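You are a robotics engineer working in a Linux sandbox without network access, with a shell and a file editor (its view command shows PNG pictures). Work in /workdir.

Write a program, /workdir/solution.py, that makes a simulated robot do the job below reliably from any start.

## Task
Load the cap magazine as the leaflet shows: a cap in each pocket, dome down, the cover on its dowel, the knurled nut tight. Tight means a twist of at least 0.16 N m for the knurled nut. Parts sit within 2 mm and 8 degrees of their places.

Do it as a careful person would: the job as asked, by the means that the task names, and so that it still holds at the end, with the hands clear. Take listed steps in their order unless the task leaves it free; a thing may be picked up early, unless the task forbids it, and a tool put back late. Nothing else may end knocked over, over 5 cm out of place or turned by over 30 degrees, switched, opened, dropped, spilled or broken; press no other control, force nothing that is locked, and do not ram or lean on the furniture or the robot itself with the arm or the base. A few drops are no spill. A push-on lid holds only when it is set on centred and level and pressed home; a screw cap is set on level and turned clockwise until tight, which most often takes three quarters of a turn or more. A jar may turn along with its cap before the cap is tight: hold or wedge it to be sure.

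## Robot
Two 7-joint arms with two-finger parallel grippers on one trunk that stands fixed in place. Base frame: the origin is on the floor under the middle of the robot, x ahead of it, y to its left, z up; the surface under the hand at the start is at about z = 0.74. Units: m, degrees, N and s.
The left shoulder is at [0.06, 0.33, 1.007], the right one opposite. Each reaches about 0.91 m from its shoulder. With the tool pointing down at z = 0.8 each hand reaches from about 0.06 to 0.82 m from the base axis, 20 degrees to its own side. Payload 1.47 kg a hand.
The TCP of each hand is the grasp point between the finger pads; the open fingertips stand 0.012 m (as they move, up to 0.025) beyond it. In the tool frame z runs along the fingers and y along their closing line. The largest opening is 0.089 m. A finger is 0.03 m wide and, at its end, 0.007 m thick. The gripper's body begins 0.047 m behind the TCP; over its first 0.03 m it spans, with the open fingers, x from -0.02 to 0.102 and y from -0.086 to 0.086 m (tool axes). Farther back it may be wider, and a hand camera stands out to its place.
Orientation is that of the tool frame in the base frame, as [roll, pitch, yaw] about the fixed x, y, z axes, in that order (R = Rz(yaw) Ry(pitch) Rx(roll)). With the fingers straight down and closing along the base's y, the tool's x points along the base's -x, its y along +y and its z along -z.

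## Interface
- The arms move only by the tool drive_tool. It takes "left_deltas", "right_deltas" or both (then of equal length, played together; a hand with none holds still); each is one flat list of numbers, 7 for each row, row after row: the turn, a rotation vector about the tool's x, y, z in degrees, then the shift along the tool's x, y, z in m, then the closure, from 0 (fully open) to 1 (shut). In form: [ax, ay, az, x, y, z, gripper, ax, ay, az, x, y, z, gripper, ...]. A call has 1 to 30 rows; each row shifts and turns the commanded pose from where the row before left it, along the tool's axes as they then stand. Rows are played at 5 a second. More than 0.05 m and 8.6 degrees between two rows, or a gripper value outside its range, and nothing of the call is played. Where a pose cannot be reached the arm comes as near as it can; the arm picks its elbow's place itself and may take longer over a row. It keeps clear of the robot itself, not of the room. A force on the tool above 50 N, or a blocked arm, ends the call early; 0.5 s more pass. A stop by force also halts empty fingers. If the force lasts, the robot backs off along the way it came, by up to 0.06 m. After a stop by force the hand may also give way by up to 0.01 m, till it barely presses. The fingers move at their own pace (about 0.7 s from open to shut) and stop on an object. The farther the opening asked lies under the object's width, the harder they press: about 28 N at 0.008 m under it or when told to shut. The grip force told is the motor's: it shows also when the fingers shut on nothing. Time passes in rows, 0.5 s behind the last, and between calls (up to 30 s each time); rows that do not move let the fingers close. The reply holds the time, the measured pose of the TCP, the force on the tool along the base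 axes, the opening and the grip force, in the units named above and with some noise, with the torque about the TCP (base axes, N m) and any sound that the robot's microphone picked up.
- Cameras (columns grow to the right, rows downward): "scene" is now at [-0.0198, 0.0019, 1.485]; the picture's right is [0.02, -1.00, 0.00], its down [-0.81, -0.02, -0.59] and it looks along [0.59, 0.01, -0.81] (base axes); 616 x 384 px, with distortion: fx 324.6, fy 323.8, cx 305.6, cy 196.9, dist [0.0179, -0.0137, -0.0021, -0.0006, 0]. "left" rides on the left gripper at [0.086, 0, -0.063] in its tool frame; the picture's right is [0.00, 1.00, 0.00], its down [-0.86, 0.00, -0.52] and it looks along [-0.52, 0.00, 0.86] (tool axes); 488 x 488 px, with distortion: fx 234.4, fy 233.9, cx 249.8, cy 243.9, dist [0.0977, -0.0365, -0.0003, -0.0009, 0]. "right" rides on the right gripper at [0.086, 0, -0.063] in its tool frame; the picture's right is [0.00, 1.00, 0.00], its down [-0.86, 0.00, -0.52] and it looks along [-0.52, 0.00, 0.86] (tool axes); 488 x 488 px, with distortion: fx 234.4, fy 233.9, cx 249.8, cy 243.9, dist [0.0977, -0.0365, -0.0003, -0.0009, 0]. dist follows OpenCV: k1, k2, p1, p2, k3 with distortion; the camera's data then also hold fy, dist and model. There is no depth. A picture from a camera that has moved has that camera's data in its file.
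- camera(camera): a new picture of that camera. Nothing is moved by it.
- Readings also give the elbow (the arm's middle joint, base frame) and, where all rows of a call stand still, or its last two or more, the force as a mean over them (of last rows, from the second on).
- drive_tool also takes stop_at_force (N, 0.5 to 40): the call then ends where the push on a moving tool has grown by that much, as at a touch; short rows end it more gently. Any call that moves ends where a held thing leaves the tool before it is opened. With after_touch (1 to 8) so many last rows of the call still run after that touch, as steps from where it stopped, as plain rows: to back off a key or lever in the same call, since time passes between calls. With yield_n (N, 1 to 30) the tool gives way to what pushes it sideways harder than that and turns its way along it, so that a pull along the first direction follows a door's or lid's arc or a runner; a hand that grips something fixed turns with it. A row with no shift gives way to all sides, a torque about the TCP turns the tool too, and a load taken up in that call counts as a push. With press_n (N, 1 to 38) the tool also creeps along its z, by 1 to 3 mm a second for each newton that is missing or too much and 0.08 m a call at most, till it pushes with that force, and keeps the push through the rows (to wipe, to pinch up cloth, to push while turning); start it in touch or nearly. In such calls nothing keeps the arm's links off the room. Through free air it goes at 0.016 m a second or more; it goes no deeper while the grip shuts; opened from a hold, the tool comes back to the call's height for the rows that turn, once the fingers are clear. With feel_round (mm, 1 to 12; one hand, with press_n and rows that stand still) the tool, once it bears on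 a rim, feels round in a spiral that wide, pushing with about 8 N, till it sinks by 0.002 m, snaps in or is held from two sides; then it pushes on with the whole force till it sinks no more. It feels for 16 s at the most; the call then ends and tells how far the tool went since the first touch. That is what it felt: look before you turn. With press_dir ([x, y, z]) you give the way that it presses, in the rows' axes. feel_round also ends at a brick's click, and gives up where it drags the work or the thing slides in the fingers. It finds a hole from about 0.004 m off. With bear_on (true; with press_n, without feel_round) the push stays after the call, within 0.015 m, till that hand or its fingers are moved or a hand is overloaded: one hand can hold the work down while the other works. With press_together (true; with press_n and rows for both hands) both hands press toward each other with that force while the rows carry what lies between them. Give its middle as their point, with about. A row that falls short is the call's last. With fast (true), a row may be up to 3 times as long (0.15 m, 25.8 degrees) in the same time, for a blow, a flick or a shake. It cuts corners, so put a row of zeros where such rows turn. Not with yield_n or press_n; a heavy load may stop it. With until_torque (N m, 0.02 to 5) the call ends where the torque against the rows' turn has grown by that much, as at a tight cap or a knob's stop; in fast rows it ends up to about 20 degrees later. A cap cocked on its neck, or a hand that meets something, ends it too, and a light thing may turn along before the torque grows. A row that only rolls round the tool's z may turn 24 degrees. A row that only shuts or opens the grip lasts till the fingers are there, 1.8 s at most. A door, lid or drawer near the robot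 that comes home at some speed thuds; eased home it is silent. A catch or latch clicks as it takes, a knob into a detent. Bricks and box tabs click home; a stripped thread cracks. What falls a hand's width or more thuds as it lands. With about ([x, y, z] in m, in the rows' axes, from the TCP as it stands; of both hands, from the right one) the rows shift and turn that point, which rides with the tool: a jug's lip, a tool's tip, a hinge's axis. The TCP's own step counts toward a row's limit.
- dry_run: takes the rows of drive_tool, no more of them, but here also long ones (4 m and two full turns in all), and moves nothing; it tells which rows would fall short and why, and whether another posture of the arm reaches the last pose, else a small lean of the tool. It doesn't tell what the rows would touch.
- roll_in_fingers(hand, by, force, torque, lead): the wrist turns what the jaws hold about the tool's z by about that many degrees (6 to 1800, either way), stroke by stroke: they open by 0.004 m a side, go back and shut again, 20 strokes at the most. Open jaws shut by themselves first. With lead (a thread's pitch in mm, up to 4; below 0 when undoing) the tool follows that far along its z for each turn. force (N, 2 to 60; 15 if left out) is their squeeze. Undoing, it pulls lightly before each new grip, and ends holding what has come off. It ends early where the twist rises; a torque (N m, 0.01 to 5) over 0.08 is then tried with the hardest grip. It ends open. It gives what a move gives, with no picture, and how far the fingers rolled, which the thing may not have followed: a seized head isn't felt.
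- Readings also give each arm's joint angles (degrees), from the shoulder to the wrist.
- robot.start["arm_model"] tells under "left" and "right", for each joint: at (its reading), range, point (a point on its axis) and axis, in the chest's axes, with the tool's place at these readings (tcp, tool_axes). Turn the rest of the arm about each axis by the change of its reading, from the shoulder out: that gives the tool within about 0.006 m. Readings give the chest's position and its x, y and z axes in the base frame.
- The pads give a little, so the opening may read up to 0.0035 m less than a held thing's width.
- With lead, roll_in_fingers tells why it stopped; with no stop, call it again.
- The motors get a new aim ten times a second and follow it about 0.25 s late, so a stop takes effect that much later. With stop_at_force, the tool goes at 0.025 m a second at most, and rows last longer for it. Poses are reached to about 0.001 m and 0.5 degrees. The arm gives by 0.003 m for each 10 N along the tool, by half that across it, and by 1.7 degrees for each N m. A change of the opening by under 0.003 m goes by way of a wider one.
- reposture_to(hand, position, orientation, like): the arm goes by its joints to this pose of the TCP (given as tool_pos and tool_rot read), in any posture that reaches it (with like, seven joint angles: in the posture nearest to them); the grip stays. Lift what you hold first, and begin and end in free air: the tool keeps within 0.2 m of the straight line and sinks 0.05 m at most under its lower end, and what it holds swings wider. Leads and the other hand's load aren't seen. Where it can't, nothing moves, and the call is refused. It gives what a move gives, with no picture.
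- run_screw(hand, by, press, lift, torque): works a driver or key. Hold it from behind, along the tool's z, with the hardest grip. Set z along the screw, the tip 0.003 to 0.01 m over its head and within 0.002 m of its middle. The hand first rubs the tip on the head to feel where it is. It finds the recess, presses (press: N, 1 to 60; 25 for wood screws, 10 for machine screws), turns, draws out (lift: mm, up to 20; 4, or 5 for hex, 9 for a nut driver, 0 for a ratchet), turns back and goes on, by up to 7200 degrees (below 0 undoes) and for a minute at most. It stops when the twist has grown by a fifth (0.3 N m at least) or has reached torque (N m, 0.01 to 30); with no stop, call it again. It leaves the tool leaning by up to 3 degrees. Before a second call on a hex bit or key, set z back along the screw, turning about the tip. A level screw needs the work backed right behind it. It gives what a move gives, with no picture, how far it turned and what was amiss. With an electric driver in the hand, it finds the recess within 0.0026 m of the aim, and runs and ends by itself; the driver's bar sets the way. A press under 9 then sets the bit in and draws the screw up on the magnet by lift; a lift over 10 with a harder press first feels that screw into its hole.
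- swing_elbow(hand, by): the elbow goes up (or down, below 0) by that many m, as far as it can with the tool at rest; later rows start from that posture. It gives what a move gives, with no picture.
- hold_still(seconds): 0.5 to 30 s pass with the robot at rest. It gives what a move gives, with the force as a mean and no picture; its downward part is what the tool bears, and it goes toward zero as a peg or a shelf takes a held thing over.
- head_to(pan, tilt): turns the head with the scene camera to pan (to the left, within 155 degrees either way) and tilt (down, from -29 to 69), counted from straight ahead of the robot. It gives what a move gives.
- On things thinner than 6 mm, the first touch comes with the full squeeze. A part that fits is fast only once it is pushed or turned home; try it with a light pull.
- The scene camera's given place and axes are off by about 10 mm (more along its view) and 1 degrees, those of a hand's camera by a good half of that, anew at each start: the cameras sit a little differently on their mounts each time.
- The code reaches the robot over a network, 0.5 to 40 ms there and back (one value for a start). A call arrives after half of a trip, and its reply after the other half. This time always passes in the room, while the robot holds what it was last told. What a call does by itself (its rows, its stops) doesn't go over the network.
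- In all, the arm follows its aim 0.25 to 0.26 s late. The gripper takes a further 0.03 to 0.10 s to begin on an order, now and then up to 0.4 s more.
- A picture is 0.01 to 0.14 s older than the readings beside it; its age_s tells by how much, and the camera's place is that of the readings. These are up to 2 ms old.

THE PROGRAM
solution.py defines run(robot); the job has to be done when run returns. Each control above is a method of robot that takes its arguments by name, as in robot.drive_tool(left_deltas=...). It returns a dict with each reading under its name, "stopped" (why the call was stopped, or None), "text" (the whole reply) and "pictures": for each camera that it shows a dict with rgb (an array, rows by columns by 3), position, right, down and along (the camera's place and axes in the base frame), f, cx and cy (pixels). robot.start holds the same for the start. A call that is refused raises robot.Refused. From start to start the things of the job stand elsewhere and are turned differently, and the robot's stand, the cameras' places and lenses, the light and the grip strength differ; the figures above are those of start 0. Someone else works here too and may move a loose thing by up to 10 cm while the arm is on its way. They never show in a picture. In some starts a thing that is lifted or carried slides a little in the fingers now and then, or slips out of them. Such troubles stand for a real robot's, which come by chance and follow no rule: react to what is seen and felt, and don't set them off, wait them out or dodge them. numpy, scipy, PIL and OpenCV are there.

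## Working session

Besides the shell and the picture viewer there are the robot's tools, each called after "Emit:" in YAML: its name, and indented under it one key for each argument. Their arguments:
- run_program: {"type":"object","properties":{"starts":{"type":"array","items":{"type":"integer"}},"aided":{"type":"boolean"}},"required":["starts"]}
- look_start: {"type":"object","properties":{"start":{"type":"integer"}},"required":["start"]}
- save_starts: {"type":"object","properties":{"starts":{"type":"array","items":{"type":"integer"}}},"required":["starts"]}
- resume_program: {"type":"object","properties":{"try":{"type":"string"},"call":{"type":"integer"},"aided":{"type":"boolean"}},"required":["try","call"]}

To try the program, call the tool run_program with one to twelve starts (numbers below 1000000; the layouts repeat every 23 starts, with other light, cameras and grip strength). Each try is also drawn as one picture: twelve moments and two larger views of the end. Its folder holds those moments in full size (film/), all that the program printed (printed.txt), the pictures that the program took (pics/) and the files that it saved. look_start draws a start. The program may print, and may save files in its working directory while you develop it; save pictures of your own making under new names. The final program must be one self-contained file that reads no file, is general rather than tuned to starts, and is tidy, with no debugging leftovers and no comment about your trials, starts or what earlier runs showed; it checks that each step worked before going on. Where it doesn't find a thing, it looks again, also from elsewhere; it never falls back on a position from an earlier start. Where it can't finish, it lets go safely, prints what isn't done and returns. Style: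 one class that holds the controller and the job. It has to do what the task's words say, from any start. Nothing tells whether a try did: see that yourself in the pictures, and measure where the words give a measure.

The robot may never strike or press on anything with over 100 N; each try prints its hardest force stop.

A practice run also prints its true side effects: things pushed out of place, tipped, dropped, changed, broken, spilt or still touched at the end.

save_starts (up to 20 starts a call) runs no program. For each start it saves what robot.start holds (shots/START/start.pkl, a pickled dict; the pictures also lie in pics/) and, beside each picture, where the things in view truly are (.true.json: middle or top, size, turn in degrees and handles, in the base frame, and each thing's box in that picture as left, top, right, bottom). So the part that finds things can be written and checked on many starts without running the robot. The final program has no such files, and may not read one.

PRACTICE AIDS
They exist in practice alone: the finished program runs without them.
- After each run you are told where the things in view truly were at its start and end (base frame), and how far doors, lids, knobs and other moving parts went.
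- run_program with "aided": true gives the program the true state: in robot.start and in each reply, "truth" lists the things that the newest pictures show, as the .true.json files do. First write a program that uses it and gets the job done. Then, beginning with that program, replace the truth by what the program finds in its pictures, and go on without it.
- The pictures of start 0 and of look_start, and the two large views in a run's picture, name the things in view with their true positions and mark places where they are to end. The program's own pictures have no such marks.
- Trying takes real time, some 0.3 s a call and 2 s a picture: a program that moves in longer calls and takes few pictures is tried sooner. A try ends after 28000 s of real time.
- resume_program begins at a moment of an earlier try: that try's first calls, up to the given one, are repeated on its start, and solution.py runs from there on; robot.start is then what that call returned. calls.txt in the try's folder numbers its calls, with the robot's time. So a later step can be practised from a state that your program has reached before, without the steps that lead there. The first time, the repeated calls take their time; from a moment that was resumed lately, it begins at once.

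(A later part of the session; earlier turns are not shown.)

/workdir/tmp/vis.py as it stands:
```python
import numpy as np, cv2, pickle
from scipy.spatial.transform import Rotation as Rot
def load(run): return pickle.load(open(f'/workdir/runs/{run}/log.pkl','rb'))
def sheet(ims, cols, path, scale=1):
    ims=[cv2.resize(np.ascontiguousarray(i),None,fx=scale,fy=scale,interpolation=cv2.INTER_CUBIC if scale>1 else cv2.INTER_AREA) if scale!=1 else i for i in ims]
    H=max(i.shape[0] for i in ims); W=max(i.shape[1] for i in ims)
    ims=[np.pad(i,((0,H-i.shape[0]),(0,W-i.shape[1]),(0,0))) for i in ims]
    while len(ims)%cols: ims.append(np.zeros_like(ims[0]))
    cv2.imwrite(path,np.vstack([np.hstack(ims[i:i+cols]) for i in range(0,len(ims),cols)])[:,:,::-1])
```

```bash
cd /workdir; cat src/3_parts.py src/4_plan.py
```

```text
    # ------------------------------------------------------------------ finding the parts

    def on_bench(self, point):
        """Whether a loose part can lie at the point: on the bench, before the leaflet."""
        x, y, _ = self.carry(np.linalg.inv(self.magazine), point)
        if self.leaflet is not None:
            behind, aside, _ = self.carry(np.linalg.inv(self.leaflet.pose), point)
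            if behind > 0 and abs(aside) < self.leaflet.half + 0.04:
                return False
        return -0.42 < x < 0.32 and abs(y) < 0.65

    def blob(self, view, pixels, rise):
        """A patch of pixels as a thing whose middle is that high over its ground: place and true area."""
        moments = cv2.moments(cv2.convexHull(pixels.astype(np.float32)))
        middle = np.array([moments['m10'], moments['m01']]) / moments['m00'] if moments['m00'] else pixels.mean(0)
        ray = self.on_level(view, middle, self.bench + rise + 0.002 * np.arange(34 * self.stock_taken, -1, -1))
        at = ray[np.argmax(ray[:, 2] - rise < self.ground(self.obstacles(loose=False), ray) + 0.001)]
        origin, axes = self.eye(view)
        depth = (at - origin) @ axes[:, 2]
        area = moments['m00'] * (1000 * depth / view.f) ** 2 * depth / np.linalg.norm(at - origin)
        colour = view.colour[pixels[:, 1], pixels[:, 0]].mean(0)
        return Record(at=at, area=area, colour=colour, pixel=middle, pixels=pixels)

    def blobs(self, view, mask, rise):
        """The patches of a mask that lie wholly in view, near enough and over the bench."""
        count, labels, boxes, _ = cv2.connectedComponentsWithStats(mask.astype(np.uint8))
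        found = []
        for label in range(1, count):
            left, top, width, tall, size = boxes[label]
            if size >= 10 and min(left, top) > 0 and left + width < mask.shape[1]:
                patch = labels[top:top + tall, left:left + width] == label
                found.append(self.blob(view, np.argwhere(patch)[:, ::-1] + [left, top], rise))
        return [blob for blob in found if self.on_bench(blob.at) and self.remoteness(view, blob.at) < 1]

    @staticmethod
    def remoteness(view, point):
        """Under 1 where a picture shows a point steeply enough to place it."""
        offset = view.position - point
        return np.hypot(*offset[:2]) / (0.12 + 0.9 * offset[2])

    def unexplained(self, view, mask, kind):
        """The mask without what the seated parts of a kind put into it."""
        circles = {'cap': ((0.0095, 0.012, (0, 0)), (0.0095, 0.024, (0, 0))),
                   'cover': ((0.0185, 0.003, (0, 0)), (0.0185, 0.017, (0, 0)))}[kind]
        mask = binary_fill_holes(mask).astype(np.uint8)
        for thing in self.seated.values():
            if thing.kind == kind:
                points = np.vstack([self.ring(radius, height, 16, middle) for radius, height, middle in circles])
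                pixels = np.round(self.project(view, self.carry(thing.pose, points))).astype(np.int32)
                cv2.fillConvexPoly(mask, cv2.convexHull(pixels), 0)
        return cv2.morphologyEx(mask, cv2.MORPH_OPEN, np.ones((3, 3)))

    def sightings(self, view):
        """The loose parts that a hand camera's picture shows: kind, middle, pixel and turn."""
        colour = cv2.GaussianBlur(view.colour, (0, 0), 0.7)
        warmth = self.warmth(colour)
        gold = colour[..., 1] - colour[..., 2] > 0.52 * (colour[..., 0] - colour[..., 2])
        found = []

        def note(kind, blob, turn=0.0):
            found.append(Record(kind=kind, at=blob.at, pixel=blob.pixel, turn=turn))

        blue = (warmth < -0.22) | (colour[..., 2] - colour[..., 0] > 0.55)
        for blob in self.blobs(view, blue, PARTS['rotor'].middle):
            if 4500 < blob.area < 12500 and blob.colour[2] > 0.7:
                note('rotor', blob)
        for blob in self.blobs(view, self.unexplained(view, (warmth > 0.15) & ~gold, 'cap'), PARTS['cap'].middle):
            if 100 < blob.area < 900 and blob.colour[1] - blob.colour[2] > 0.12 * (blob.colour[0] - blob.colour[2]):
                along = cv2.PCACompute(blob.pixels.astype(float), None)[1][0]
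                first = (blob.pixels - blob.pixel) @ along > 0
                for half in (first, ~first) if blob.area > 470 else (slice(None),):
                    note('cap', self.blob(view, blob.pixels[half], PARTS['cap'].middle))
        yellow = self.blobs(view, self.unexplained(view, (warmth > 0.2) & gold, 'cover'), PARTS['nut'].middle)
        bosses = sorted((blob for blob in yellow if 420 < blob.area < 1600),
                        key=lambda blob: -self.warmth(blob.colour))
        eyes = [blob for blob in yellow if 90 < blob.area < 420]
        for boss in bosses:
            ways = [self.on_level(view, eye.pixel, boss.at[2] - 0.0055) - boss.at for eye in eyes]
            ways = [way for way in ways if abs(np.hypot(*way[:2]) - DOWEL_AT) < 0.008]
            if ways and 'cover' not in self.seated and not any(seen.kind == 'cover' for seen in found):
                note('cover', boss, np.arctan2(ways[0][1], ways[0][0]))
            elif self.warmth(boss.colour) < 0.56 or boss.colour[0] < 1.7:
                note('nut', boss)
        wanted = {self.kind_for(place) for step in STEPS for place in step if place not in self.seated}
        return [seen for seen in found if seen.kind in wanted]

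    def update(self, view, keep=None):
        """Brings the loose parts up to date with a picture; gives the numbers of those it shows."""
        fresh, shown = dict(enumerate(self.sightings(view))), set()
        pairs = []
        for (index, seen), thing in product(fresh.items(), self.loose.values()):
            middle = self.middle_of(thing)
            shift = self.on_level(view, seen.pixel, middle[2]) - middle
            if np.linalg.norm(shift) < (0.035 if thing.kind == 'rotor' else 0.015):
                pairs.append((seen.kind != thing.kind, np.linalg.norm(shift), index, thing.number, shift))
        for mistaken, gap, index, number, shift in sorted(pairs, key=lambda pair: pair[:2]):
            thing = self.loose[number]
            if index in fresh and number not in shown and (not mistaken or thing.kind == 'cover'):
                seen = fresh.pop(index)
                shown.add(number)
                if gap > 0.003 and not mistaken:
                    thing.pose = self.shifted(thing.pose, shift)
                if seen.kind == 'cover' and abs(self.wrap(seen.turn - self.turn_of(thing.pose))) > 0.07:
                    thing.pose = thing.pose @ self.pose(turn=seen.turn - self.turn_of(thing.pose))
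        for thing in list(self.loose.values()):
            middle = self.middle_of(thing)
            if thing.number not in shown and thing is not keep and self.remoteness(view, middle) < 0.75 \
                    and self.in_view(view, self.outline(thing), 0.004).all() \
                    and not self.behind_dish(view, [middle], 0.08, 0.075)[0]:
                del self.loose[thing.number]
        for seen in fresh.values():
            self.numbered += 1
            pose = self.pose(seen.at - [0, 0, PARTS[seen.kind].middle], seen.turn)
            self.loose[self.numbered] = Record(number=self.numbered, kind=seen.kind, pose=pose,
                                               doubt=self.stock_taken, failures=[])
            shown.add(self.numbered)
        return shown

    def pocket_turn(self, view, pose):
        """Turns a rotor's rough pose till its pockets lie on the dark spots of the picture."""
        points = self.ring(POCKET_AT, DISC_TOP, 96)
        column, row = self.project(view, self.carry(pose, points)).T
        blue = map_coordinates(view.blue, [row, column], order=1)
        seen = self.in_view(view, self.carry(pose, points))
        wave = ((blue - np.median(blue)) * seen * np.exp(8j * np.arctan2(points[:, 1], points[:, 0]))).sum()
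        return pose @ self.pose(turn=np.angle(wave) / 8)

    def pin_turn(self, views, pose):
        """Turns a rotor's pose by whole pockets, so that its two pin holes lie on its y axis."""
        def darkness(view, turn):
            turned, levels = pose @ self.pose(turn=turn), []
            for radius in (0.0012, 0.0048):
                ring = self.ring(radius, DISC_TOP, 12, (0, PIN_AT))
                points = self.carry(turned, ring)
                free = ~self.behind(view, turned, ring, 0.015, 0.03) & self.in_view(view, points)
                if free.sum() < 7:
                    return 0.0
                column, row = self.project(view, points[free]).T
                levels.append(np.median(map_coordinates(view.colour.sum(2), [row, column], order=1)))
            return np.log((levels[1] + 0.1) / (levels[0] + 0.1))

        def evidence(turn):
            return 0.2 * (turn == 0) + sum(darkness(view, turn + half) for view in views for half in (0, np.pi))

        return pose @ self.pose(turn=max(np.radians([0, 45, -45, 90]), key=evidence))

    def measure(self, thing, views):
        """Refines where a part lies and how it is turned; gives how well its edges match."""
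        rough = self.pocket_turn(views[-1], thing.pose) if thing.kind == 'rotor' else thing.pose
        part = PARTS[thing.kind]
        toppled = part.round and thing.pose[2, 2] < 0.99

        def place(values):
            turn = values[3] if toppled or not part.round else 0
            return self.shifted(self.swung(rough, [0, 0, turn], part.middle), values[:3])

        values, matched = self.fit(thing.kind, views, place, [0.005, 0.005, 0.0002, 0.1], (7, 4, 2.5, 2), toppled)
        thing.pose = self.pin_turn(views, place(values)) if thing.kind == 'rotor' else place(values)
        return matched

    def rest(self, thing):
        """Squares a part that lies nearly flat or upright, and sets it on what it nearly touches;
        tells how far its lowest point is from that."""
        lean, toward = self.lean_of(thing.pose)
        square = np.round(lean / (np.pi / 2)) * np.pi / 2
        if abs(lean - square) < np.radians(10 if PARTS[thing.kind].round else 2.5):
            axis = [np.sin(square) * np.cos(toward), np.sin(square) * np.sin(toward), np.cos(square)]
            thing.pose = self.aligned(thing.pose, axis, PARTS[thing.kind].middle)
        lowest = self.outline(thing)[:, 2].min()
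        gap = min(self.footing(thing) - lowest, self.bench - lowest, key=abs)
        if abs(gap) < 0.0025:
            thing.pose = self.raised(thing.pose, gap)
        return abs(gap)

    def orient(self, thing, views):
        """Fits a part that may lie any way round, and at any height; gives how well it matches."""
        part, results = PARTS[thing.kind], []
        rough = self.pocket_turn(views[-1], thing.pose) if thing.kind == 'rotor' else thing.pose
        leans = ((0, 1), (45, 4), (90, 8), (135, 4), (180, 1)) if part.round else ((0, 1), (15, 4))

        def place(start, values):
            return self.shifted(self.swung(start, values[3:], part.middle), values[:3])

        for lean, count in leans:
            for axis in self.ring(np.sin(np.radians(lean - 0.1)), np.cos(np.radians(lean - 0.1)), count):
                placed = partial(place, self.aligned(rough, axis, part.middle))
                values, matched = self.fit(thing.kind, views, placed, [0.005, 0.005, 0.008, 0.3, 0.3, 0.3],
                                           (10, 6, 4, 2.5, 2), part.round)
                thing.pose = placed(values)
                oddities = int(self.rest(thing) > 0.0025) + int(0.01 < abs(thing.pose[2, 2]) < 0.999)
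                results.append((matched - 0.07 * oddities, matched, thing.pose))
        _, matched, thing.pose = max(results, key=lambda result: result[0])
        if thing.kind == 'rotor':
            thing.pose = self.pin_turn(views, thing.pose)
        return matched

    def inspect(self, thing):
        """Views a part from three sides to learn how it lies; it may be gone, or in its place."""
        hand = self.nearer_hand(self.middle_of(thing))
        near = self.distance(hand, self.middle_of(thing)) < 0.64
        views, shown = [], False
        for roll, tilt in ((0, 0), (70, 0), (-70, 0)) if near else ((0, 30), (55, 52), (-55, 52)):
            distance = 0.165 if PARTS[thing.kind].round else 0.22
            views.append(self.look_at(hand, self.middle_of(thing), distance, roll, tilt))
            shown |= thing.number in self.update(views[-1], keep=thing)
        matched = self.orient(thing, views)
        thing.doubt = False
        middle = self.middle_of(thing)
        twin = any(other is not thing and np.linalg.norm(self.middle_of(other) - middle) < 0.011
                   for other in (*self.loose.values(), *self.seated.values()))
        if twin or (matched < 0.45 and not shown):
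            del self.loose[thing.number]
            return
        for place in self.open_places(thing.kind):
            change = np.linalg.inv(self.seat(place)) @ thing.pose
            turned = {'rotor': abs(change[0, 0]), 'cover': change[0, 0]}.get(thing.kind, 1)
            if np.linalg.norm(change[:3, 3]) < 0.003 and min(change[2, 2], turned) > 0.99 \
                    and (place != 'nut' or self.nut_tight):
                self.take_as_seated(thing, place)

    def open_places(self, kind):
        return [place for step in STEPS for place in step if place not in self.seated and self.kind_for(place) == kind]

    def take_as_seated(self, thing, place):
        thing.pose = self.seat(place)
        self.seated[place] = self.loose.pop(thing.number)

    def sits(self, place, view):
        """Whether the picture shows the right part down on its seat in the magazine."""
        kind, seat = self.kind_for(place), self.seat(place)
        values, matched = self.fit(kind, [view], lambda values: seat @ self.pose(values[:3], values[3]),
                                   [0.0004, 0.0004, 0.002, 0.02], (5, 3, 2))
        return matched > 0.45 and np.abs(values[:3]).max() < (0.003 if kind == 'cap' else 0.002)

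    def search(self, kind):
        """Looks over the bench till a part of that kind is known: as at first, then from elsewhere."""
        others = ((0.14, 0.06), (0.12, 0.33), (-0.08, 0.45), (-0.17, 0.05))
        for arguments, hand in product(((), (others, 0.27)), HANDS):
            for view in self.survey(hand, *arguments):
                self.update(view)
            if any(thing.kind == kind for thing in self.loose.values()):
                return
        raise RuntimeError('no %s was found' % kind)

    # ------------------------------------------------------------------ planning grips

    def pinch(self, thing, heading, tilt, end_tilt, floors):
        """Finds where a part lies best between the fingers, if they must stay above one floor as
        they grip it, and above another, counted from its lowest point, once the tool has gone over
        to end_tilt. Gives None where they would not get hold of it."""
        part, axes = PARTS[thing.kind], self.attitude(heading, tilt)
        axis = thing.pose[:3, 2] @ axes
        endwise = abs(axis[1]) > 0.5
        level = part.band[1] / 2 if endwise else np.mean(part.band)
        middle = self.carry(thing.pose, [0, 0, level])
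        depth = -((self.outline(thing) - middle) @ axes @ [np.sin(end_tilt), 0, -np.cos(end_tilt)]).min()
        aside, inside = np.mgrid[-0.022:0.0221:0.0005, -0.012:0.016:0.00025]
        along = np.linspace(-0.5, 0.5, 9)[:, None, None] * np.ptp(part.band)
        overlap = np.minimum(0.5 * (FINGER_HALF - np.abs(aside + along * axis[0])), inside - along * axis[2])
        hold = np.clip(overlap, 0, 0.006).mean(0)
        for angle, room in ((tilt, middle[2] - floors[0]), (end_tilt, depth - floors[1])):
            hold *= FINGER_HALF * abs(np.sin(angle)) + aside * np.sin(angle) + inside * np.cos(angle) < room + 1e-5
        best = np.argmax(hold - 0.01 * np.abs(aside) - 0.001 * inside)
        if hold.flat[best] < 0.0006:
            return None
        width = part.band[1] if endwise else part.width
        return Record(heading=heading - self.lean_of(thing.pose)[1], tilt=tilt, end_tilt=end_tilt, width=width,
                      level=level, at=[aside.flat[best], 0, self.tip_length(width) - inside.flat[best]],
                      hold=hold.flat[best])

    def grips(self, thing, leans, floor):
        """The grips from which a turn about the closing line leaves a part at one of the leans."""
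        lean, toward = self.lean_of(thing.pose)
        axis = thing.pose[:3, 2]
        floors = max(self.footing(thing), self.outline(thing)[:, 2].min()) + FINGER_GAP, floor
        for heading in toward + np.radians(np.arange(0, 360, 15)):
            ahead, across, upward = axis @ self.pose(turn=heading)[:3, :3]
            if abs(across) < 0.07:
                turns = self.wrap(np.arctan2(ahead, upward) - np.radians(leans))
            else:
                turns = [0.0] * bool(abs(across) > 0.99 and 90 in leans)
            for turn, tilt in product(turns, GRIP_TILTS):
                if GRIP_TILTS[0] - 0.02 < tilt + turn < GRIP_TILTS[-1] + 0.02:
                    grip = self.pinch(thing, heading, tilt, tilt + turn, floors)
                    if grip:
                        yield grip

    def grip_pose(self, thing, grip):
        axes = self.attitude(self.lean_of(thing.pose)[1] + grip.heading, grip.tilt)
        return self.pose(self.carry(thing.pose, [0, 0, grip.level]) - axes @ grip.at, axes=axes)

    def gripped(self, thing, grip, tool):
        """A part's pose in the tool frame, once the fingers have centred and squared it."""
        in_tool = np.linalg.inv(tool) @ thing.pose
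        axis = in_tool[:3, 2] * ([0, 1, 0] if abs(in_tool[1, 2]) > 0.5 else [1, 0, 1])
        in_tool = self.aligned(in_tool, axis / np.linalg.norm(axis), grip.level)
        return self.shifted(in_tool, [0, -self.carry(in_tool, [0, 0, grip.level])[1], 0])

    def effort(self, hand, tool, opening, blocks):
        """How awkward a pose is, with the way down to it from above; infinite if it cannot be had."""
        spare, bend, turn = self.posture(hand, tool)
        spare = min(spare, self.posture(hand, self.raised(tool, 0.05))[0])
        if spare < 0.012 or bend < np.radians(16) or abs(turn) > np.radians(160):
            return np.inf
        points = self.carry(tool, self.gripper_points(opening))
        room = self.clearance(blocks, points)
        if room < 0.0008 or points[:, 2].min() < self.bench + 0.0005 \
                or np.abs(points[:, 1] - self.magazine[1, 3]).max() > 0.7:
            return np.inf
        return 0.006 / room + 0.03 / min(spare, 0.1) + 0.15 * turn ** 2

    def plan(self, thing, goals, leans, floor):
        """The easiest hand, grip and goal that take a part straight to one of the goals."""
        blocks, options = self.obstacles(thing), []
        for grip, hand in product(self.grips(thing, leans, floor), HANDS):
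            tool = self.grip_pose(thing, grip)
            cost, play = min((self.effort(hand, tool, grip.width + play, blocks) + extra, play)
                             for play, extra in ((0.012, 0), (0.005, 4)))
            cost += 3 * abs(grip.tilt) + 0.001 / grip.hold + 0.4 * (hand in self.parked)
            cost += 3 * sum(other == hand and np.abs(failed - tool)[:3, :3].max() < 0.3
                            for other, failed in thing.failures)
            options.append(Record(cost=cost, hand=hand, grip=grip, play=play, tool=tool))
        best, least, tried = None, np.inf, set()
        for option in sorted(options, key=lambda option: option.cost):
            hand, grip = option.hand, option.grip
            style = hand, grip.tilt, round(grip.end_tilt, 1), grip.width
            if option.cost + 0.6 >= least:
                break
            if style in tried and PARTS[thing.kind].round:
                continue
            tried.add(style)
            in_tool = self.gripped(thing, grip, option.tool)
            for goal in goals(hand, grip, in_tool):
                tool = goal.pose @ np.linalg.inv(in_tool)
                cost = option.cost + goal.cost + self.effort(hand, tool, grip.width + goal.play, blocks)
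                if cost < least:
                    best, least, option.goal = option, cost, goal
        return best

    def seat_goals(self, places, hand, grip, in_tool):
        """The ways to put a held part into the magazine. entry: the height from which it is guided;
        press: how much lower it is driven; enough: the height under which it is in."""
        def headed(pose, heading):
            tool = pose @ np.linalg.inv(in_tool)
            return pose @ self.pose(turn=heading - self.angles_of(tool)[0])

        for place in places:
            seat = self.seat(place)
            goal = partial(Record, place=place, cost=0, play=0.0045)
            if place in ('rotor', 'cover'):
                for turn in (0, np.pi) if place == 'rotor' else (0,):
                    yield goal(pose=seat @ self.pose(turn=turn), entry=SPINDLE_TOP - SEAT_HEIGHTS[place],
                               press=0.001, enough=0.002)
            elif place == 'nut':
                for roll in np.radians([0, -45, 45]) if abs(grip.end_tilt) < 0.01 else ():
                    pose = self.raised(self.magazine, SPINDLE_TOP - 0.002)
                    yield goal(pose=headed(pose, self.bearing(hand, seat[:3, 3]) + roll), entry=0.002,
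                               press=0.002, enough=0.001)
            else:
                lowest = self.carry(np.linalg.inv(in_tool), self.gripper_points(grip.width))[:, 2].min()
                lift = max(0.0005, DISC_TOP + 0.002 - lowest)
                for across in np.radians([90, -90, 80, -80, 100, -100]):
                    heading = self.turn_of(seat) + POCKET_ANGLES[place] + across
                    yield goal(pose=headed(self.raised(seat, lift), heading), entry=DISC_TOP - lift,
                               press=0.0, enough=0.006 - lift)

    def free_spots(self, thing):
        """Places on open bench to set a part down and take it anew."""
        radius = np.hypot(*self.part_points(thing.kind)[:, :2].T).max() + 0.035
        spots = np.mgrid[0.36:0.7:0.04, -0.44:0.45:0.04, self.bench:1:1].reshape(3, -1).T
        spots = spots[self.beside(self.obstacles(thing), spots).min(0) > radius]
        home = min(HANDS, key=lambda hand: self.distance(hand, self.magazine[:3, 3]))
        spots = [spot for spot in spots if thing.kind == 'cap' or self.distance(home, spot) < 0.62]
        return sorted(spots, key=lambda spot: np.linalg.norm(spot - thing.pose[:3, 3]))

    def bench_goals(self, thing, spots, hand, grip, in_tool):
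        """The ways to set a held part down; one that stays on its side is laid across the arm."""
        spots = [spot for spot in spots if 0.36 < self.distance(hand, spot) < (0.58 if thing.kind == 'cap' else 0.65)]
        for spot, roll in product(spots[:24], np.radians([0, -45, 45, -90, 90])):
            bearing = self.bearing(hand, spot)
            axes = self.attitude(bearing + roll, grip.end_tilt) @ in_tool[:3, :3]
            if abs(axes[:2, 2] @ [np.cos(bearing), np.sin(bearing)]) < 0.5:
                pose = self.pose(spot - [0, 0, (self.part_points(thing.kind) @ axes[2]).min()], axes=axes)
                yield Record(place='bench', pose=pose, play=0.012, cost=3 * np.linalg.norm(spot - thing.pose[:3, 3]))

    def choose(self, places):
        """A part for the places and its next move: into the magazine, or else to the open bench,
        stood upright if that can be done, or else a quarter turn nearer to that."""
        kind = self.kind_for(places[0])
        part = PARTS[kind]
        things = sorted((thing for thing in self.loose.values() if thing.kind == kind), key=lambda thing: (
            len(thing.failures) // 2, self.middle_of(thing)[2] < self.bench + DISH_FLOOR, thing.pose[2, 2] < 0.99))
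        for thing in things:
            aside = partial(self.bench_goals, thing, self.free_spots(thing))
            stages = [(partial(self.seat_goals, places), (0,), part.floor),
                      (aside, (0,), FINGER_GAP if part.round else part.floor)]
            stages += [(aside, (90, -90), FINGER_GAP), (aside, (180,), FINGER_GAP)] * part.round
            for stage in stages:
                plan = self.plan(thing, *stage)
                if plan:
                    return thing, plan
        return things[0], None
```

```bash
cd /workdir; cat src/5_job.py tail.py; cat tmp/dev.py
```

```text
    # ------------------------------------------------------------------ handling

    def holds(self):
        return -0.0045 < self.opening(self.held.hand) - self.held.grip.width < 0.002

    def held_pose(self):
        return self.tool(self.held.hand) @ self.held.in_tool

    def tool_for(self, pose):
        return pose @ np.linalg.inv(self.held.in_tool)

    def on_thread(self, thing):
        x, y, z = self.carry(np.linalg.inv(self.magazine), thing.pose[:3, 3])
        return thing.kind == 'nut' and np.hypot(x, y) < 0.005 and z > SEAT_HEIGHTS['nut'] - 0.003

    def approach(self, thing, plan):
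        """Looks at a part twice on the way down to it; tells whether it lies as planned."""
        hand, grip, planned, views = plan.hand, plan.grip, thing.pose.copy(), []
        for opening, back, above in ((FULL_OPENING, 0.03, 0.03), (grip.width + plan.play, 0.0, 0.0)):
            self.set_fingers(hand, opening)
            tool = self.over(thing, grip, 0.016 + above)
            if not self.travel(hand, self.within_reach(hand, self.shifted(tool, -back * tool[:3, 2]), 0.008)):
                return False
            views.append(self.look(hand))
            if len(views) == 1:
                self.update(views[0], keep=thing)
            matched = self.measure(thing, views[-1:])
            change = np.linalg.inv(planned) @ thing.pose
            if matched < 0.45 - 0.04 * min(len(thing.failures), 4) or np.linalg.norm(change[:3, 3]) > 0.015:
                thing.pose, thing.doubt = planned, True
                return False
            if Rotation.from_matrix(change[:3, :3]).magnitude() > np.radians(10):
                return False
        first = thing.pose.copy()
        if self.measure(thing, views) < 0.45 or np.linalg.norm((thing.pose - first)[:3, 3]) > 0.001:
            thing.pose = first
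        fingers = self.carry(self.grip_pose(thing, grip), self.gripper_points(grip.width + plan.play))
        return self.clearance(self.obstacles(thing), fingers) > 0

    def over(self, thing, grip, gap):
        """The gripping pose, raised till the fingers end that far above the part."""
        tool = self.grip_pose(thing, grip)
        lowest = self.carry(tool, self.gripper_points(grip.width))[:, 2].min()
        return self.raised(tool, self.outline(thing)[:, 2].max() - lowest + gap)

    def pick(self, thing, plan):
        """Grips a part and lifts it; tells whether it was gripped."""
        hand, grip = plan.hand, plan.grip
        if not self.approach(thing, plan):
            return False
        tool, over = self.grip_pose(thing, grip), self.over(thing, grip, 0.004)
        self.settle(hand, over, 0.001)
        if not self.move(hand, tool, step=0.005, stop_at_force=5) and self.settle(hand, tool, 0.0008):
            self.set_fingers(hand, 0)
            self.held = Record(hand=hand, thing=thing, grip=grip, in_tool=self.gripped(thing, grip, self.tool(hand)))
            if self.holds() and (not self.on_thread(thing) or self.unscrew()):
                self.rise(hand, 0.032, 0.008, stop_at_force=25)
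                return True
            self.held = None
            self.set_fingers(hand, max(self.opening(hand) + 0.004, grip.width + plan.play))
        self.move(hand, self.raised(over, 0.01), step=0.007)
        thing.doubt = True
        return False

    def let_go(self, play):
        """Opens the fingers a little and draws them up off the part."""
        hand, thing = self.held.hand, self.held.thing
        thing.pose = self.held_pose()
        self.set_fingers(hand, self.held.grip.width + play)
        self.held = None
        self.rise(hand, 0.05 if thing.kind == 'rotor' else 0.035, 0.007)

    def check_hold(self):
        """Measures how the part sits in the fingers now, as it may have slid or swung."""
        held, view = self.held, self.look(self.held.hand)
        part, start = PARTS[held.thing.kind], held.in_tool

        def in_tool(values):
            swung = self.swung(start @ self.pose(turn=values[4]), [0, values[3], 0], held.grip.level)
            return self.shifted(swung, values[:3] @ view.tool[:3, :3])

        values, matched = self.fit(held.thing.kind, [view], lambda values: view.tool @ in_tool(values),
                                   [0.0006, 0.0006, 0.002, 0.03, 0.03], (9, 5, 3, 2))
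        if matched > 0.4 and (not part.round or np.linalg.norm(values[:3]) > 0.0016 or abs(values[3]) > 0.08):
            held.in_tool = in_tool(values)

    def put_in(self, goal):
        """Carries the held part over its goal and lowers it; tells whether it went all the way."""
        hand, entry = self.held.hand, self.raised(goal.pose, goal.entry + 0.003)
        if not (self.holds() and self.travel(hand, self.tool_for(self.raised(entry, 0.012))) and self.holds()):
            return False
        self.check_hold()
        if goal.place == 'nut' and (np.abs(self.held.in_tool[0, 2:]) > [0.08, 0.002]).any():
            return False
        self.settle(hand, self.tool_for(entry))
        for _ in range(4):
            way = (self.held_pose() - goal.pose)[2, 3] + goal.press
            self.rise(hand, -way, 0.003, stop_at_force=10)
            if not self.holds():
                return False
            if (self.held_pose() - goal.pose)[2, 3] < goal.enough:
                return True
            self.ask('drive_tool', **{hand + '_deltas': ([0.0] * 6 + [self.closure[hand]]) * 2},
                     press_n=8, feel_round=3, press_dir=(-self.tool(hand)[2, :3]).tolist())
        self.move(hand, self.tool_for(entry), step=0.005, stop_at_force=25)
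        return False

    def put_down(self, goal):
        """Sets the held part on the bench; tells whether it got there in the fingers."""
        hand, thing = self.held.hand, self.held.thing
        if not (self.holds() and self.travel(hand, self.tool_for(self.raised(goal.pose, 0.012))) and self.holds()):
            return False
        self.settle(hand, self.tool_for(self.raised(goal.pose, 0.007)))
        self.rise(hand, (goal.pose - self.held_pose())[2, 3] - 0.0005, 0.002, stop_at_force=3)
        if not self.holds():
            return False
        self.let_go(goal.play)
        thing.doubt = self.rest(thing) > 0.0025
        return True

    def put_aside(self):
        """Frees the hand: sets its part on open bench, or looks where it fell."""
        hand, thing, blocks = self.held.hand, self.held.thing, self.obstacles(self.held.thing)
        goals = self.bench_goals(thing, self.free_spots(thing), hand, self.held.grip, self.held.in_tool)
        goals = sorted(goals, key=lambda goal: goal.cost + self.effort(
            hand, self.tool_for(goal.pose), self.held.grip.width + goal.play, blocks))
        if any(self.put_down(goal) for goal in goals[:3]):
            return
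        if self.holds():
            self.rise(hand, self.bench - self.tool(hand)[2, 3], 0.005, stop_at_force=3)
            self.let_go(0.012)
            thing.doubt = True
            return
        self.held, self.caps_counted = None, False
        del self.loose[thing.number]
        for x, y, _ in (self.tool(hand)[:3, 3], thing.pose[:3, 3]):
            self.update(self.look_at(hand, [x, y, self.bench], 0.28))

    def roll(self, by, **options):
        hand = self.held.hand
        reply = self.ask('roll_in_fingers', hand=hand, by=by, lead=THREAD_PITCH * np.sign(by), **options)
        self.closure[hand] = float(np.clip(1 - self.opening(hand) / FULL_OPENING, 0, 1))
        return reply['stopped'] or ''

    def tighten(self):
        """Runs the nut down till it takes the torque, lets go and unwinds the wrist."""
        hand, stopped = self.held.hand, ''
        for _ in range(6):
            stopped = self.roll(1440, force=20, torque=NUT_TORQUE)
            if stopped or (self.held_pose() - self.seat('nut'))[2, 3] < -0.003:
                break
        self.nut_tight = 'rose to the torque' in stopped
        self.let_go(0.009)
        step = self.pose(turn=np.radians(self.now[hand + '_joint angles'][6]) / 12)
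        self.move(hand, *(self.tool(hand) @ np.linalg.matrix_power(step, count) for count in range(1, 7)))

    def unscrew(self):
        """Takes a nut that did not seat off the thread again; tells whether it is free and held."""
        self.nut_tight = False
        for _ in range(5):
            self.roll(-1440, force=40)
            if self.holds():
                self.set_fingers(self.held.hand, 0)
                return True
        return False

    # ------------------------------------------------------------------ the job

    def take_stock(self):
        for hand in HANDS:
            self.park(hand)
        self.find_magazine()
        self.magazine = self.calibrate('right')
        views = self.survey('right')
        self.arm_offset['left'] = (self.magazine - self.calibrate('left'))[:3, 3]
        views += self.survey('left')
        self.spot_furniture(views)
        for view in views:
            for number in self.update(view):
                if self.loose[number].kind == 'rotor':
                    self.measure(self.loose[number], [view])
        self.stock_taken = True

    def count_caps(self):
        """Checks every pocket from above; a cap that does not sit is a loose part again."""
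        middle = self.carry(self.magazine, [0, 0, DISH_RIM])
        view = self.look_at(self.nearer_hand(middle), middle, 0.18)
        for pocket in range(len(POCKET_ANGLES)):
            if not self.sits(pocket, view):
                thing = self.seated.pop(pocket)
                thing.doubt, self.loose[thing.number] = True, thing
        self.caps_counted = True

    def load(self, places):
        """Moves a part into one of the places, or to where it can be gripped better."""
        thing, plan = self.choose(places)
        if plan is None:
            thing.doubt = True
            thing.failures.append((None, np.eye(4)))
        elif not self.pick(thing, plan):
            thing.failures.append((plan.hand, plan.tool))
        elif plan.goal.place == 'bench':
            self.put_down(plan.goal)
        elif self.put_in(plan.goal):
            if thing.kind == 'nut':
                self.tighten()
            else:
                self.let_go(plan.goal.play)
            if self.sits(plan.goal.place, self.look(plan.hand)) and (thing.kind != 'nut' or self.nut_tight):
                self.take_as_seated(thing, plan.goal.place)
            else:
                thing.doubt = True
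            self.caps_counted &= thing.kind != 'cap'
        if len(thing.failures) > 8:
            raise RuntimeError('the %s could not be gripped' % thing.kind)

    def missing(self):
        """The open places of the leaflet's first unfinished step."""
        steps = ([place for place in step if place not in self.seated] for step in STEPS)
        return next(filter(None, steps), [])

    def advance(self):
        """Does the next thing that the job needs."""
        places, kinds = self.missing(), [thing.kind for thing in self.loose.values()]
        doubtful = [thing for thing in self.loose.values() if thing.doubt and self.open_places(thing.kind)]
        if self.held:
            self.put_aside()
        elif doubtful:
            self.inspect(doubtful[0])
        elif places == ['cover'] and not self.caps_counted:
            self.count_caps()
        elif self.kind_for(places[0]) not in kinds:
            self.search(self.kind_for(places[0]))
        else:
            self.load(places)

    def run(self):
        trouble = 'too many tries went wrong'
        try:
            self.take_stock()
            for _ in range(90):
                if self.missing():
                    self.advance()
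        except (RuntimeError, self.robot.Refused) as error:
            trouble = error
        if self.held:
            self.put_aside()
        for hand in HANDS:
            self.park(hand)
        undone = [self.kind_for(place) for step in STEPS for place in step if place not in self.seated]
        if undone:
            print('Not done (%s): %s' % (trouble, ', '.join('%d %s' % (undone.count(kind), kind)
                                                            for kind in PARTS if kind in undone)))


def run(robot):
    MagazineLoader(robot).run()


# ---- development logging
import pickle, time, traceback
np.set_printoptions(suppress=True, precision=3, linewidth=200)
DROPS = []      # development: indices of carries that are let fall on purpose


def brief(thing):
    lean, toward = MagazineLoader.lean_of(thing.pose)
    mid = MagazineLoader.carry(thing.pose, [0, 0, PARTS[thing.kind].middle])
    return '%s#%d(%.1f %.1f %.1f lean %.0f to %.0f turn %.0f%s)' % (thing.kind, thing.number, *mid * 1000, np.degrees(lean), np.degrees(toward), np.degrees(MagazineLoader.turn_of(thing.pose)), ' ?' * thing.doubt)


class Dev(MagazineLoader):
    def __init__(self, robot):
        super().__init__(robot)
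        self.log, self.calls, self.t0, self.lines, self.lastfit, self.carries = [], 0, time.time(), [], None, 0

    def ask(self, control, **arguments):
        reply = super().ask(control, **arguments)
        self.calls += 1
        odd = {k: v for k, v in reply.items() if not k.startswith(('left', 'right', 'chest', 'head', 'text', 'truth', 'clock', 'pictures', 'stopped', 'taken'))}
        if odd or reply.get('stopped'):
            self.note('reply', control, (reply.get('stopped') or '')[:110], odd, arguments.get('stop_at_force', ''))
        return reply

    def note(self, *a):
        self.lines.append(' '.join(str(x) for x in (self.calls, len(self.log), self.now['clock'], *a)))

    def look(self, camera):
        view = super().look(camera)
        stack = [f.name for f in traceback.extract_stack()[-9:-1]]
        stack = [n for k, n in enumerate(stack) if n not in stack[k + 1:]][-3:]
        state = {k: v for k, v in self.__dict__.items() if k not in ('robot', 'log', 'lines')}
        state['now'] = {k: v for k, v in self.now.items() if k not in ('pictures', 'arm_model', 'text')}
        self.log.append(dict(cam=camera, stack=stack, pic=self.now['pictures'][camera], state=pickle.dumps(state)))
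        return view

    def fit(self, *a, **k):
        self.lastfit = super().fit(*a, **k)
        return self.lastfit

    def fitted(self):
        return self.lastfit[0] * 1000, round(self.lastfit[1], 2)

    def calibrate(self, hand):
        pose = super().calibrate(hand)
        self.note('calib', hand, pose[:3, 3] * 1000, np.degrees(self.turn_of(pose)).round(2), self.mount_error[hand] * 1000, round(self.lastfit[1], 2))
        return pose

    def take_stock(self):
        super().take_stock()
        self.note('tray', self.tray and (self.tray.pose[:2, 3], self.tray.half), 'leaflet', self.leaflet and (self.leaflet.pose[:2, 3], np.degrees(self.turn_of(self.leaflet.pose)).round(), round(self.leaflet.half, 3)))
        self.note('things', len(self.loose), [(t.kind, *t.pose[:2, 3].round(3).tolist()) for t in self.loose.values()])

    def update(self, view, keep=None):
        before = dict(self.loose)
        shown = super().update(view, keep)
        if self.stock_taken and set(before) != set(self.loose):
            self.note('update new', [brief(t) for n, t in self.loose.items() if n not in before], 'gone', [brief(t) for n, t in before.items() if n not in self.loose])
        return shown

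    def measure(self, thing, views):
        m = super().measure(thing, views)
        if m < 0.55 or thing.pose[2, 2] < 0.99: self.note('measure', len(views), brief(thing), round(m, 2))
        return m

    def orient(self, thing, views):
        m = super().orient(thing, views)
        self.note('orient', brief(thing), round(m, 2))
        return m

    def choose(self, places):
        t = time.process_time()
        thing, plan = super().choose(places)
        if plan: self.note('plan', brief(thing), plan.hand, np.degrees([self.angles_of(plan.tool)[0], plan.grip.tilt, plan.grip.end_tilt]).round(), 'at', np.array(plan.grip.at) * 1000, 'play', plan.play, '->', plan.goal.place, plan.goal.pose[:2, 3], 'cost %.1f cpu %.1f' % (plan.cost, time.process_time() - t))
        else: self.note('NO PLAN', brief(thing))
        return thing, plan

    def pick(self, thing, plan):
        ok = super().pick(thing, plan)
        if not ok: self.note('PICK FAILED', brief(thing), self.opening(plan.hand))
        return ok

    def check_hold(self):
        before = self.held.in_tool
        super().check_hold()
        self.note('hold', self.held.thing.kind, *self.fitted(), 'adopted' * (self.held.in_tool is not before))

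    def put_in(self, goal):
        self.carries += 1
        for index, spec in DROPS:
            if index == self.carries:
                hand = self.held.hand
                at = self.carry(self.magazine, spec[:3])
                pose = self.swung(self.pose(at, axes=self.held_pose()[:3, :3]), np.radians(spec[3:6]) if len(spec) > 3 else [0, 0, 0], 0)
                self.travel(hand, self.tool_for(pose))
                self.set_fingers(hand, self.held.grip.width + 0.012)
                self.note('DROPPED ON PURPOSE', spec)
                self.set_fingers(hand, 0)
        ok = super().put_in(goal)
        self.note('put_in' if ok else 'PUT FAILED', goal.place, (self.held_pose() - goal.pose)[:3, 3] * 1000, self.opening(self.held.hand))
        return ok

    def put_down(self, goal):
        thing = self.held.thing
        if not self.holds(): return False
        ok = super().put_down(goal)
        self.note('put_down' if ok else 'PUT DOWN FAILED', brief(thing))
        return ok

    def sits(self, place, view):
        ok = super().sits(place, view)
        self.note('sits' if ok else 'NOT SEATED', place, *self.fitted())
        return ok

    def take_as_seated(self, thing, place):
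        if traceback.extract_stack()[-2].name == 'inspect': self.note('CLAIMED', place)
        super().take_as_seated(thing, place)

    def search(self, kind):
        self.note('SEARCH', kind)
        super().search(kind)


def run(robot):
    job = Dev(robot)
    try:
        job.run()
    except BaseException:
        job.lines.append(traceback.format_exc())
        print(traceback.format_exc()[-600:])
    pickle.dump(job.log, open('log.pkl', 'wb'))
    open('notes.txt', 'w').write('\n'.join(job.lines) + '\n')
    print('real', round(time.time() - job.t0), 'pics', len(job.log))
import sys, pickle, types, os
sys.path.insert(0,'/workdir'); sys.path.insert(0,'/workdir/tmp')
import numpy as np, cv2, glob
import core
from core import Record, PARTS
from vis import sheet
np.set_printoptions(suppress=True, precision=3, linewidth=200)
def load(run):
    d=f'/workdir/runs/{run}'
    if not os.path.exists(d): d=glob.glob(d+'*')[0]
    return pickle.load(open(d+'/log.pkl','rb'))
def runs(*pre):
    return [os.path.basename(d) for p in pre for d in sorted(glob.glob(f'/workdir/runs/{p}*')) if os.path.exists(d+'/log.pkl')]
class Fake:
    start={}
    def camera(s,camera): return {'pictures':{camera:s.pic}}
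def restore(j,blob,cam):
    st=pickle.loads(blob)
    if 'things' in st:      # old layout
        m=st.pop('magazine'); j.magazine=m.get(cam,None) if m else None
        if j.magazine is None and m: j.magazine=m['right']
        things=st.pop('things'); held=st.pop('held'); filled=st.pop('filled'); rotor=st.pop('rotor'); cov=st.pop('covered')
        j.loose={}; j.seated={}
        for n,t in enumerate(things): j.loose[n+1]=Record(number=n+1,kind=t.kind,pose=t.pose,doubt=False,failures=[])
        j.numbered=50; j.stock_taken=bool(things)
        for k,p in enumerate(list(filled)+['rotor']*(rotor is not None)+['cover']*cov): j.seated[p]=Record(number=20+k,kind=j.kind_for(p),pose=j.seat(p),doubt=False,failures=[])
        if st['leaflet'] is not None: st['leaflet'].pose[2,3]=j.bench
        for h,hd in held.items(): j.held=Record(hand=h,thing=Record(number=0,kind=hd.thing.kind,pose=hd.thing.pose),in_tool=hd.in_tool,grip=Record(level=np.mean(PARTS[hd.thing.kind].band),width=PARTS[hd.thing.kind].width))
    j.__dict__.update(st)
def at(L,i,state=None,cls=None):
    """job in the state at picture `state` (default i), and the view of picture i"""
    f=Fake(); j=(cls or core.MagazineLoader)(f); restore(j,L[i]['state'],L[i]['cam']); f.pic=L[i]['pic']
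    v=j.look(L[i]['cam'])
    if state is not None: restore(j,L[state]['state'],L[i]['cam'])
    return j,v
def brief(thing):
    M=core.MagazineLoader
    lean, toward = M.lean_of(thing.pose); mid = M.carry(thing.pose, [0, 0, PARTS[thing.kind].middle])
    return '%s#%d(%.1f %.1f %.1f lean %.0f to %.0f turn %.0f%s)' % (thing.kind, thing.number, *mid * 1000, np.degrees(lean), np.degrees(toward), np.degrees(M.turn_of(thing.pose)), ' ?' * thing.doubt)
def overlay(j,v,items,k=3,box=None,pad=25,whole=False,size=None):
    im=cv2.resize(v.rgb,None,fx=k,fy=k,interpolation=cv2.INTER_CUBIC); allp=[]
    for kind,pose in items:
        p,n=j.edges_of(kind,v,pose,whole); uv=j.project(v,j.carry(pose,p)) if len(p) else np.zeros((0,2)); allp.append(j.project(v,j.carry(pose,j.part_points(kind))))
        for u in uv: cv2.circle(im,tuple(np.round((u+.5)*k-.5).astype(int)),1,(0,255,0),-1)
    if box is None:
        uv=np.vstack(allp); c=(uv.min(0)+uv.max(0))/2; h=np.ptp(uv,axis=0).max()/2+pad; box=np.clip([*(c-h),*(c+h)],0,488).astype(int)
    im=im[box[1]*k:box[3]*k,box[0]*k:box[2]*k]
    return cv2.resize(im,(size,size),interpolation=cv2.INTER_AREA) if size and im.size else im
```

```bash
cd /workdir; sed -n 325,406p src/1_head.py; sed -n 1,85p src/2_see.py; ls runs; nproc
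```

```text
        last, rows = self.tool(hand), []
        for target in targets:
            for tool in self.between(hand, last, target, step):
                change = np.linalg.inv(last) @ tool
                turn = Rotation.from_matrix(change[:3, :3]).as_rotvec(degrees=True)
                rows.append([*turn, *change[:3, 3], self.closure[hand]])
                last = tool
        rows += [[0.0] * 6 + [self.closure[hand]]] * rest
        for first in range(0, len(rows), 30):
            deltas = [float(value) for row in rows[first:first + 30] for value in row]
            stopped = self.ask('drive_tool', **{hand + '_deltas': deltas}, **options)['stopped']
            if stopped:
                return stopped
        return None

    def rise(self, hand, height, step, **options):
        return self.move(hand, self.raised(self.tool(hand), height), step=step, **options)

    def miss(self, hand, target):
        """The tool's distance from a pose, a degree counted as 2 mm."""
        change = np.linalg.inv(self.tool(hand)) @ target
        return max(np.linalg.norm(change[:3, 3]), Rotation.from_matrix(change[:3, :3]).magnitude() * 0.115)

    def settle(self, hand, target, within=0.0005):
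        for _ in range(5):
            if self.miss(hand, target) < within:
                break
            self.move(hand, target, step=0.01)
        return self.miss(hand, target) < 0.002

    def set_fingers(self, hand, opening):
        closure = float(np.clip(1 - opening / FULL_OPENING, 0, 1))
        if closure != self.closure[hand]:
            self.closure[hand] = closure
            self.ask('drive_tool', **{hand + '_deltas': [0.0] * 6 + [closure]})

    def park(self, hand):
        """Stands the arm aside, elbow up and last joint in the middle of its range."""
        if hand in self.parked:
            return
        position = [0.38, 0.47 * SIDE[hand], 1.03]
        rest = self.pose(position, axes=self.attitude(self.bearing(hand, position)))
        if self.magazine is not None:
            self.go_over(hand, rest)
        try:
            self.ask('reposture_to', hand=hand, position=position, like=[-20.0, -20.0, 0.0, 120.0, 0.0, 70.0, 0.0],
                     orientation=Rotation.from_matrix(rest[:3, :3]).as_euler('xyz', degrees=True).tolist())
        except self.robot.Refused:
            self.move(hand, rest)
        self.parked.add(hand)

    def go_over(self, hand, target):
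        """Goes up, across and down to the target, no higher than what stands between asks for."""
        start, points = self.tool(hand), self.gripper_points(round(max(self.opening(hand), 0.016), 3))
        if self.held:
            points = np.vstack([points, self.carry(self.held.in_tool, self.part_points(self.held.thing.kind))])
        blocks = self.obstacles(self.held and self.held.thing)
        corners, way = [target], [start]
        if self.miss(hand, target) > 0.1:
            for index, end in enumerate((start, target)):
                heading, tilt, _ = self.angles_of(end)
                if tilt > np.radians(34):
                    eased = self.pose(end[:3, 3], axes=self.attitude(heading, np.radians(25)))
                    corners.insert(-1 if index else 0, self.within_reach(hand, eased))
        for corner in corners:
            way += self.between(hand, way[-1], corner, 0.025, np.radians(7))
        way = [self.clear_above(self.within_reach(hand, tool, 0.005), points, blocks) for tool in way]
        steps = np.arange(len(way))
        heights = np.array([tool[2, 3] for tool in way])
        heights = (heights - 0.024 * np.abs(steps[:, None] - steps)).max(1)
        way = [self.within_reach(hand, self.raised(tool, height - tool[2, 3]), 0.004)
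               for tool, height in zip(way, heights)]
        return self.move(hand, *way, target, rest=1)

    def travel(self, hand, target):
        """Parks the other arm and brings this one to the target; tells whether it got there."""
        self.park(HANDS[1 - HANDS.index(hand)])
        stopped = self.go_over(hand, target)
        if not stopped and self.miss(hand, target) > 0.004:
            stopped = self.move(hand, target, rest=1)
        return not stopped and self.miss(hand, target) < 0.006

    # ------------------------------------------------------------------ the cameras

    def look(self, camera):
        picture = self.ask('camera', camera=camera)['pictures'][camera]
        view = Record(camera=camera, **picture)
        left, _, right = np.linalg.svd(np.array([view.right, view.down, view.along]).T)
        view.axes, view.boxes = left @ right, None
        rgb = view.rgb.astype(np.float32)
        if camera in HANDS:
            view.position = view.position + self.arm_offset[camera]
            self.bias[camera] += view.position - self.carry(self.tool(camera), CAMERA_MOUNT)
            view.tool, view.boxes = self.tool(camera), self.gripper_boxes(self.opening(camera))
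        if camera not in self.bench_colour:
            grid = np.mgrid[0.3:0.8:0.01, -0.4:0.4:0.01, BENCH_GUESS:1:1].reshape(3, -1).T
            column, row = np.round(self.project(view, grid[self.in_view(view, grid)])).astype(int).T
            self.bench_colour[camera] = np.median(rgb[row, column], 0)
        view.colour = rgb / self.bench_colour[camera]
        view.warm = view.colour[..., 0] - view.colour[..., 2]
        view.blue = -view.warm
        view.tinted = 2 * np.clip(self.warmth(view.colour), 0, 0.3) + 0.25 * np.clip(view.warm, 0, 1.2)
        return view

    def look_at(self, hand, point, distance, roll=0, tilt=30):
        """A picture by a hand's camera, aimed at a point from that far; the angles are in degrees."""
        axes = self.attitude(self.bearing(hand, point) + np.radians(roll), np.radians(tilt))
        camera = np.asarray(point) - distance * axes @ [-0.52, 0, 0.854]
        tool = self.within_reach(hand, self.pose(camera - axes @ CAMERA_MOUNT, axes=axes))
        self.set_fingers(hand, FULL_OPENING)
        self.travel(hand, self.clear_above(tool, self.gripper_points(FULL_OPENING), self.obstacles()))
        return self.look(hand)

    def eye(self, view):
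        error = self.mount_error[view.camera]
        return view.position + view.axes @ error[:3], view.axes @ cv2.Rodrigues(error[3:])[0]

    def project(self, view, points):
        origin, axes = self.eye(view)
        seen = (np.atleast_2d(points) - origin) @ axes
        x, y = np.clip(seen[:, :2] / np.maximum(seen[:, 2:], 1e-6), -1.3, 1.3).T
        k1, k2, p1, p2, k3 = view.dist
        square = x * x + y * y
        gain = 1 + square * (k1 + square * (k2 + square * k3))
        return np.stack([view.f * (x * gain + 2 * p1 * x * y + p2 * (square + 2 * x * x)) + view.cx,
                         view.fy * (y * gain + p1 * (square + 2 * y * y) + 2 * p2 * x * y) + view.cy], 1)

    def on_level(self, view, pixel, height):
        """Where the ray through a pixel comes to a height, or to each of several."""
        origin, axes = self.eye(view)
        lens = np.array([[view.f, 0, view.cx], [0, view.fy, view.cy], [0, 0, 1]])
        flat = cv2.undistortPoints(np.array(pixel, float).reshape(1, 1, 2), lens, np.array(view.dist, float))
        ray = axes @ [*flat[0, 0], 1]
        return origin + np.multiply.outer((height - origin[2]) / min(ray[2], -1e-3), ray)

    def in_view(self, view, points, margin=0.001):
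        """Which points lie in the picture and are not behind the camera's own hand."""
        points = np.atleast_2d(points)
        pixels = self.project(view, points)
        seen = ((pixels > 4) & (pixels < np.array(view.rgb.shape[1::-1]) - 5)).all(1)
        if view.boxes is not None:
            to_tool = np.linalg.inv(view.tool)
            origin = self.carry(to_tool, self.eye(view)[0])
            rays = self.carry(to_tool, points) - origin + 1e-9
            for low, high in view.boxes[1:]:
                first, second = (low - margin - origin) / rays, (high + margin - origin) / rays
                enter, leave = np.minimum(first, second).max(1), np.maximum(first, second).min(1)
                seen &= (enter > np.minimum(leave, 1)) | (leave < 0)
        return seen

    def behind(self, view, pose, points, radius, height):
        """Which points of a frame are hidden by a boss of that size on its axis."""
        origin = self.carry(np.linalg.inv(pose), self.eye(view)[0])
        rise = (height - points[:, 2:]) / (origin[2] - points[:, 2:])
        ways = points + (origin - points) * rise * np.linspace(0, 1, 5)[:, None, None]
        return (np.hypot(ways[..., 0], ways[..., 1]) < radius).any(0) & (points[:, 2] < height)

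    def behind_dish(self, view, points, radius=DISH_RADIUS, height=DISH_RIM):
        points = self.carry(np.linalg.inv(self.magazine), points)
        return self.behind(view, self.magazine, points, radius, height) & (np.hypot(*points[:, :2].T) > DISH_RADIUS)

    def from_above(self, view, middle, half, height, cell):
        """The picture laid on a level plane: colours, where they are valid, and the cells' places."""
        steps = np.arange(-half, half + cell / 2, cell)
        x, y = np.meshgrid(middle[0] + steps, middle[1] + steps, indexing='ij')
        places = np.stack([x, y, np.full_like(x, height)], -1)
        pixels = self.project(view, places.reshape(-1, 3)).reshape(*x.shape, 2).astype(np.float32)
002_start1
004_start0
005_start0
006_start0
007_start0
008_start0
009_start0
010_start0
011_start0
012_start1
012_start2
012_start3
012_start4
012_start5
012_start6
013_start3
014_start10
014_start11
014_start12
014_start13
014_start14
014_start15
014_start16
014_start2
014_start6
014_start7
014_start8
014_start9
2
```

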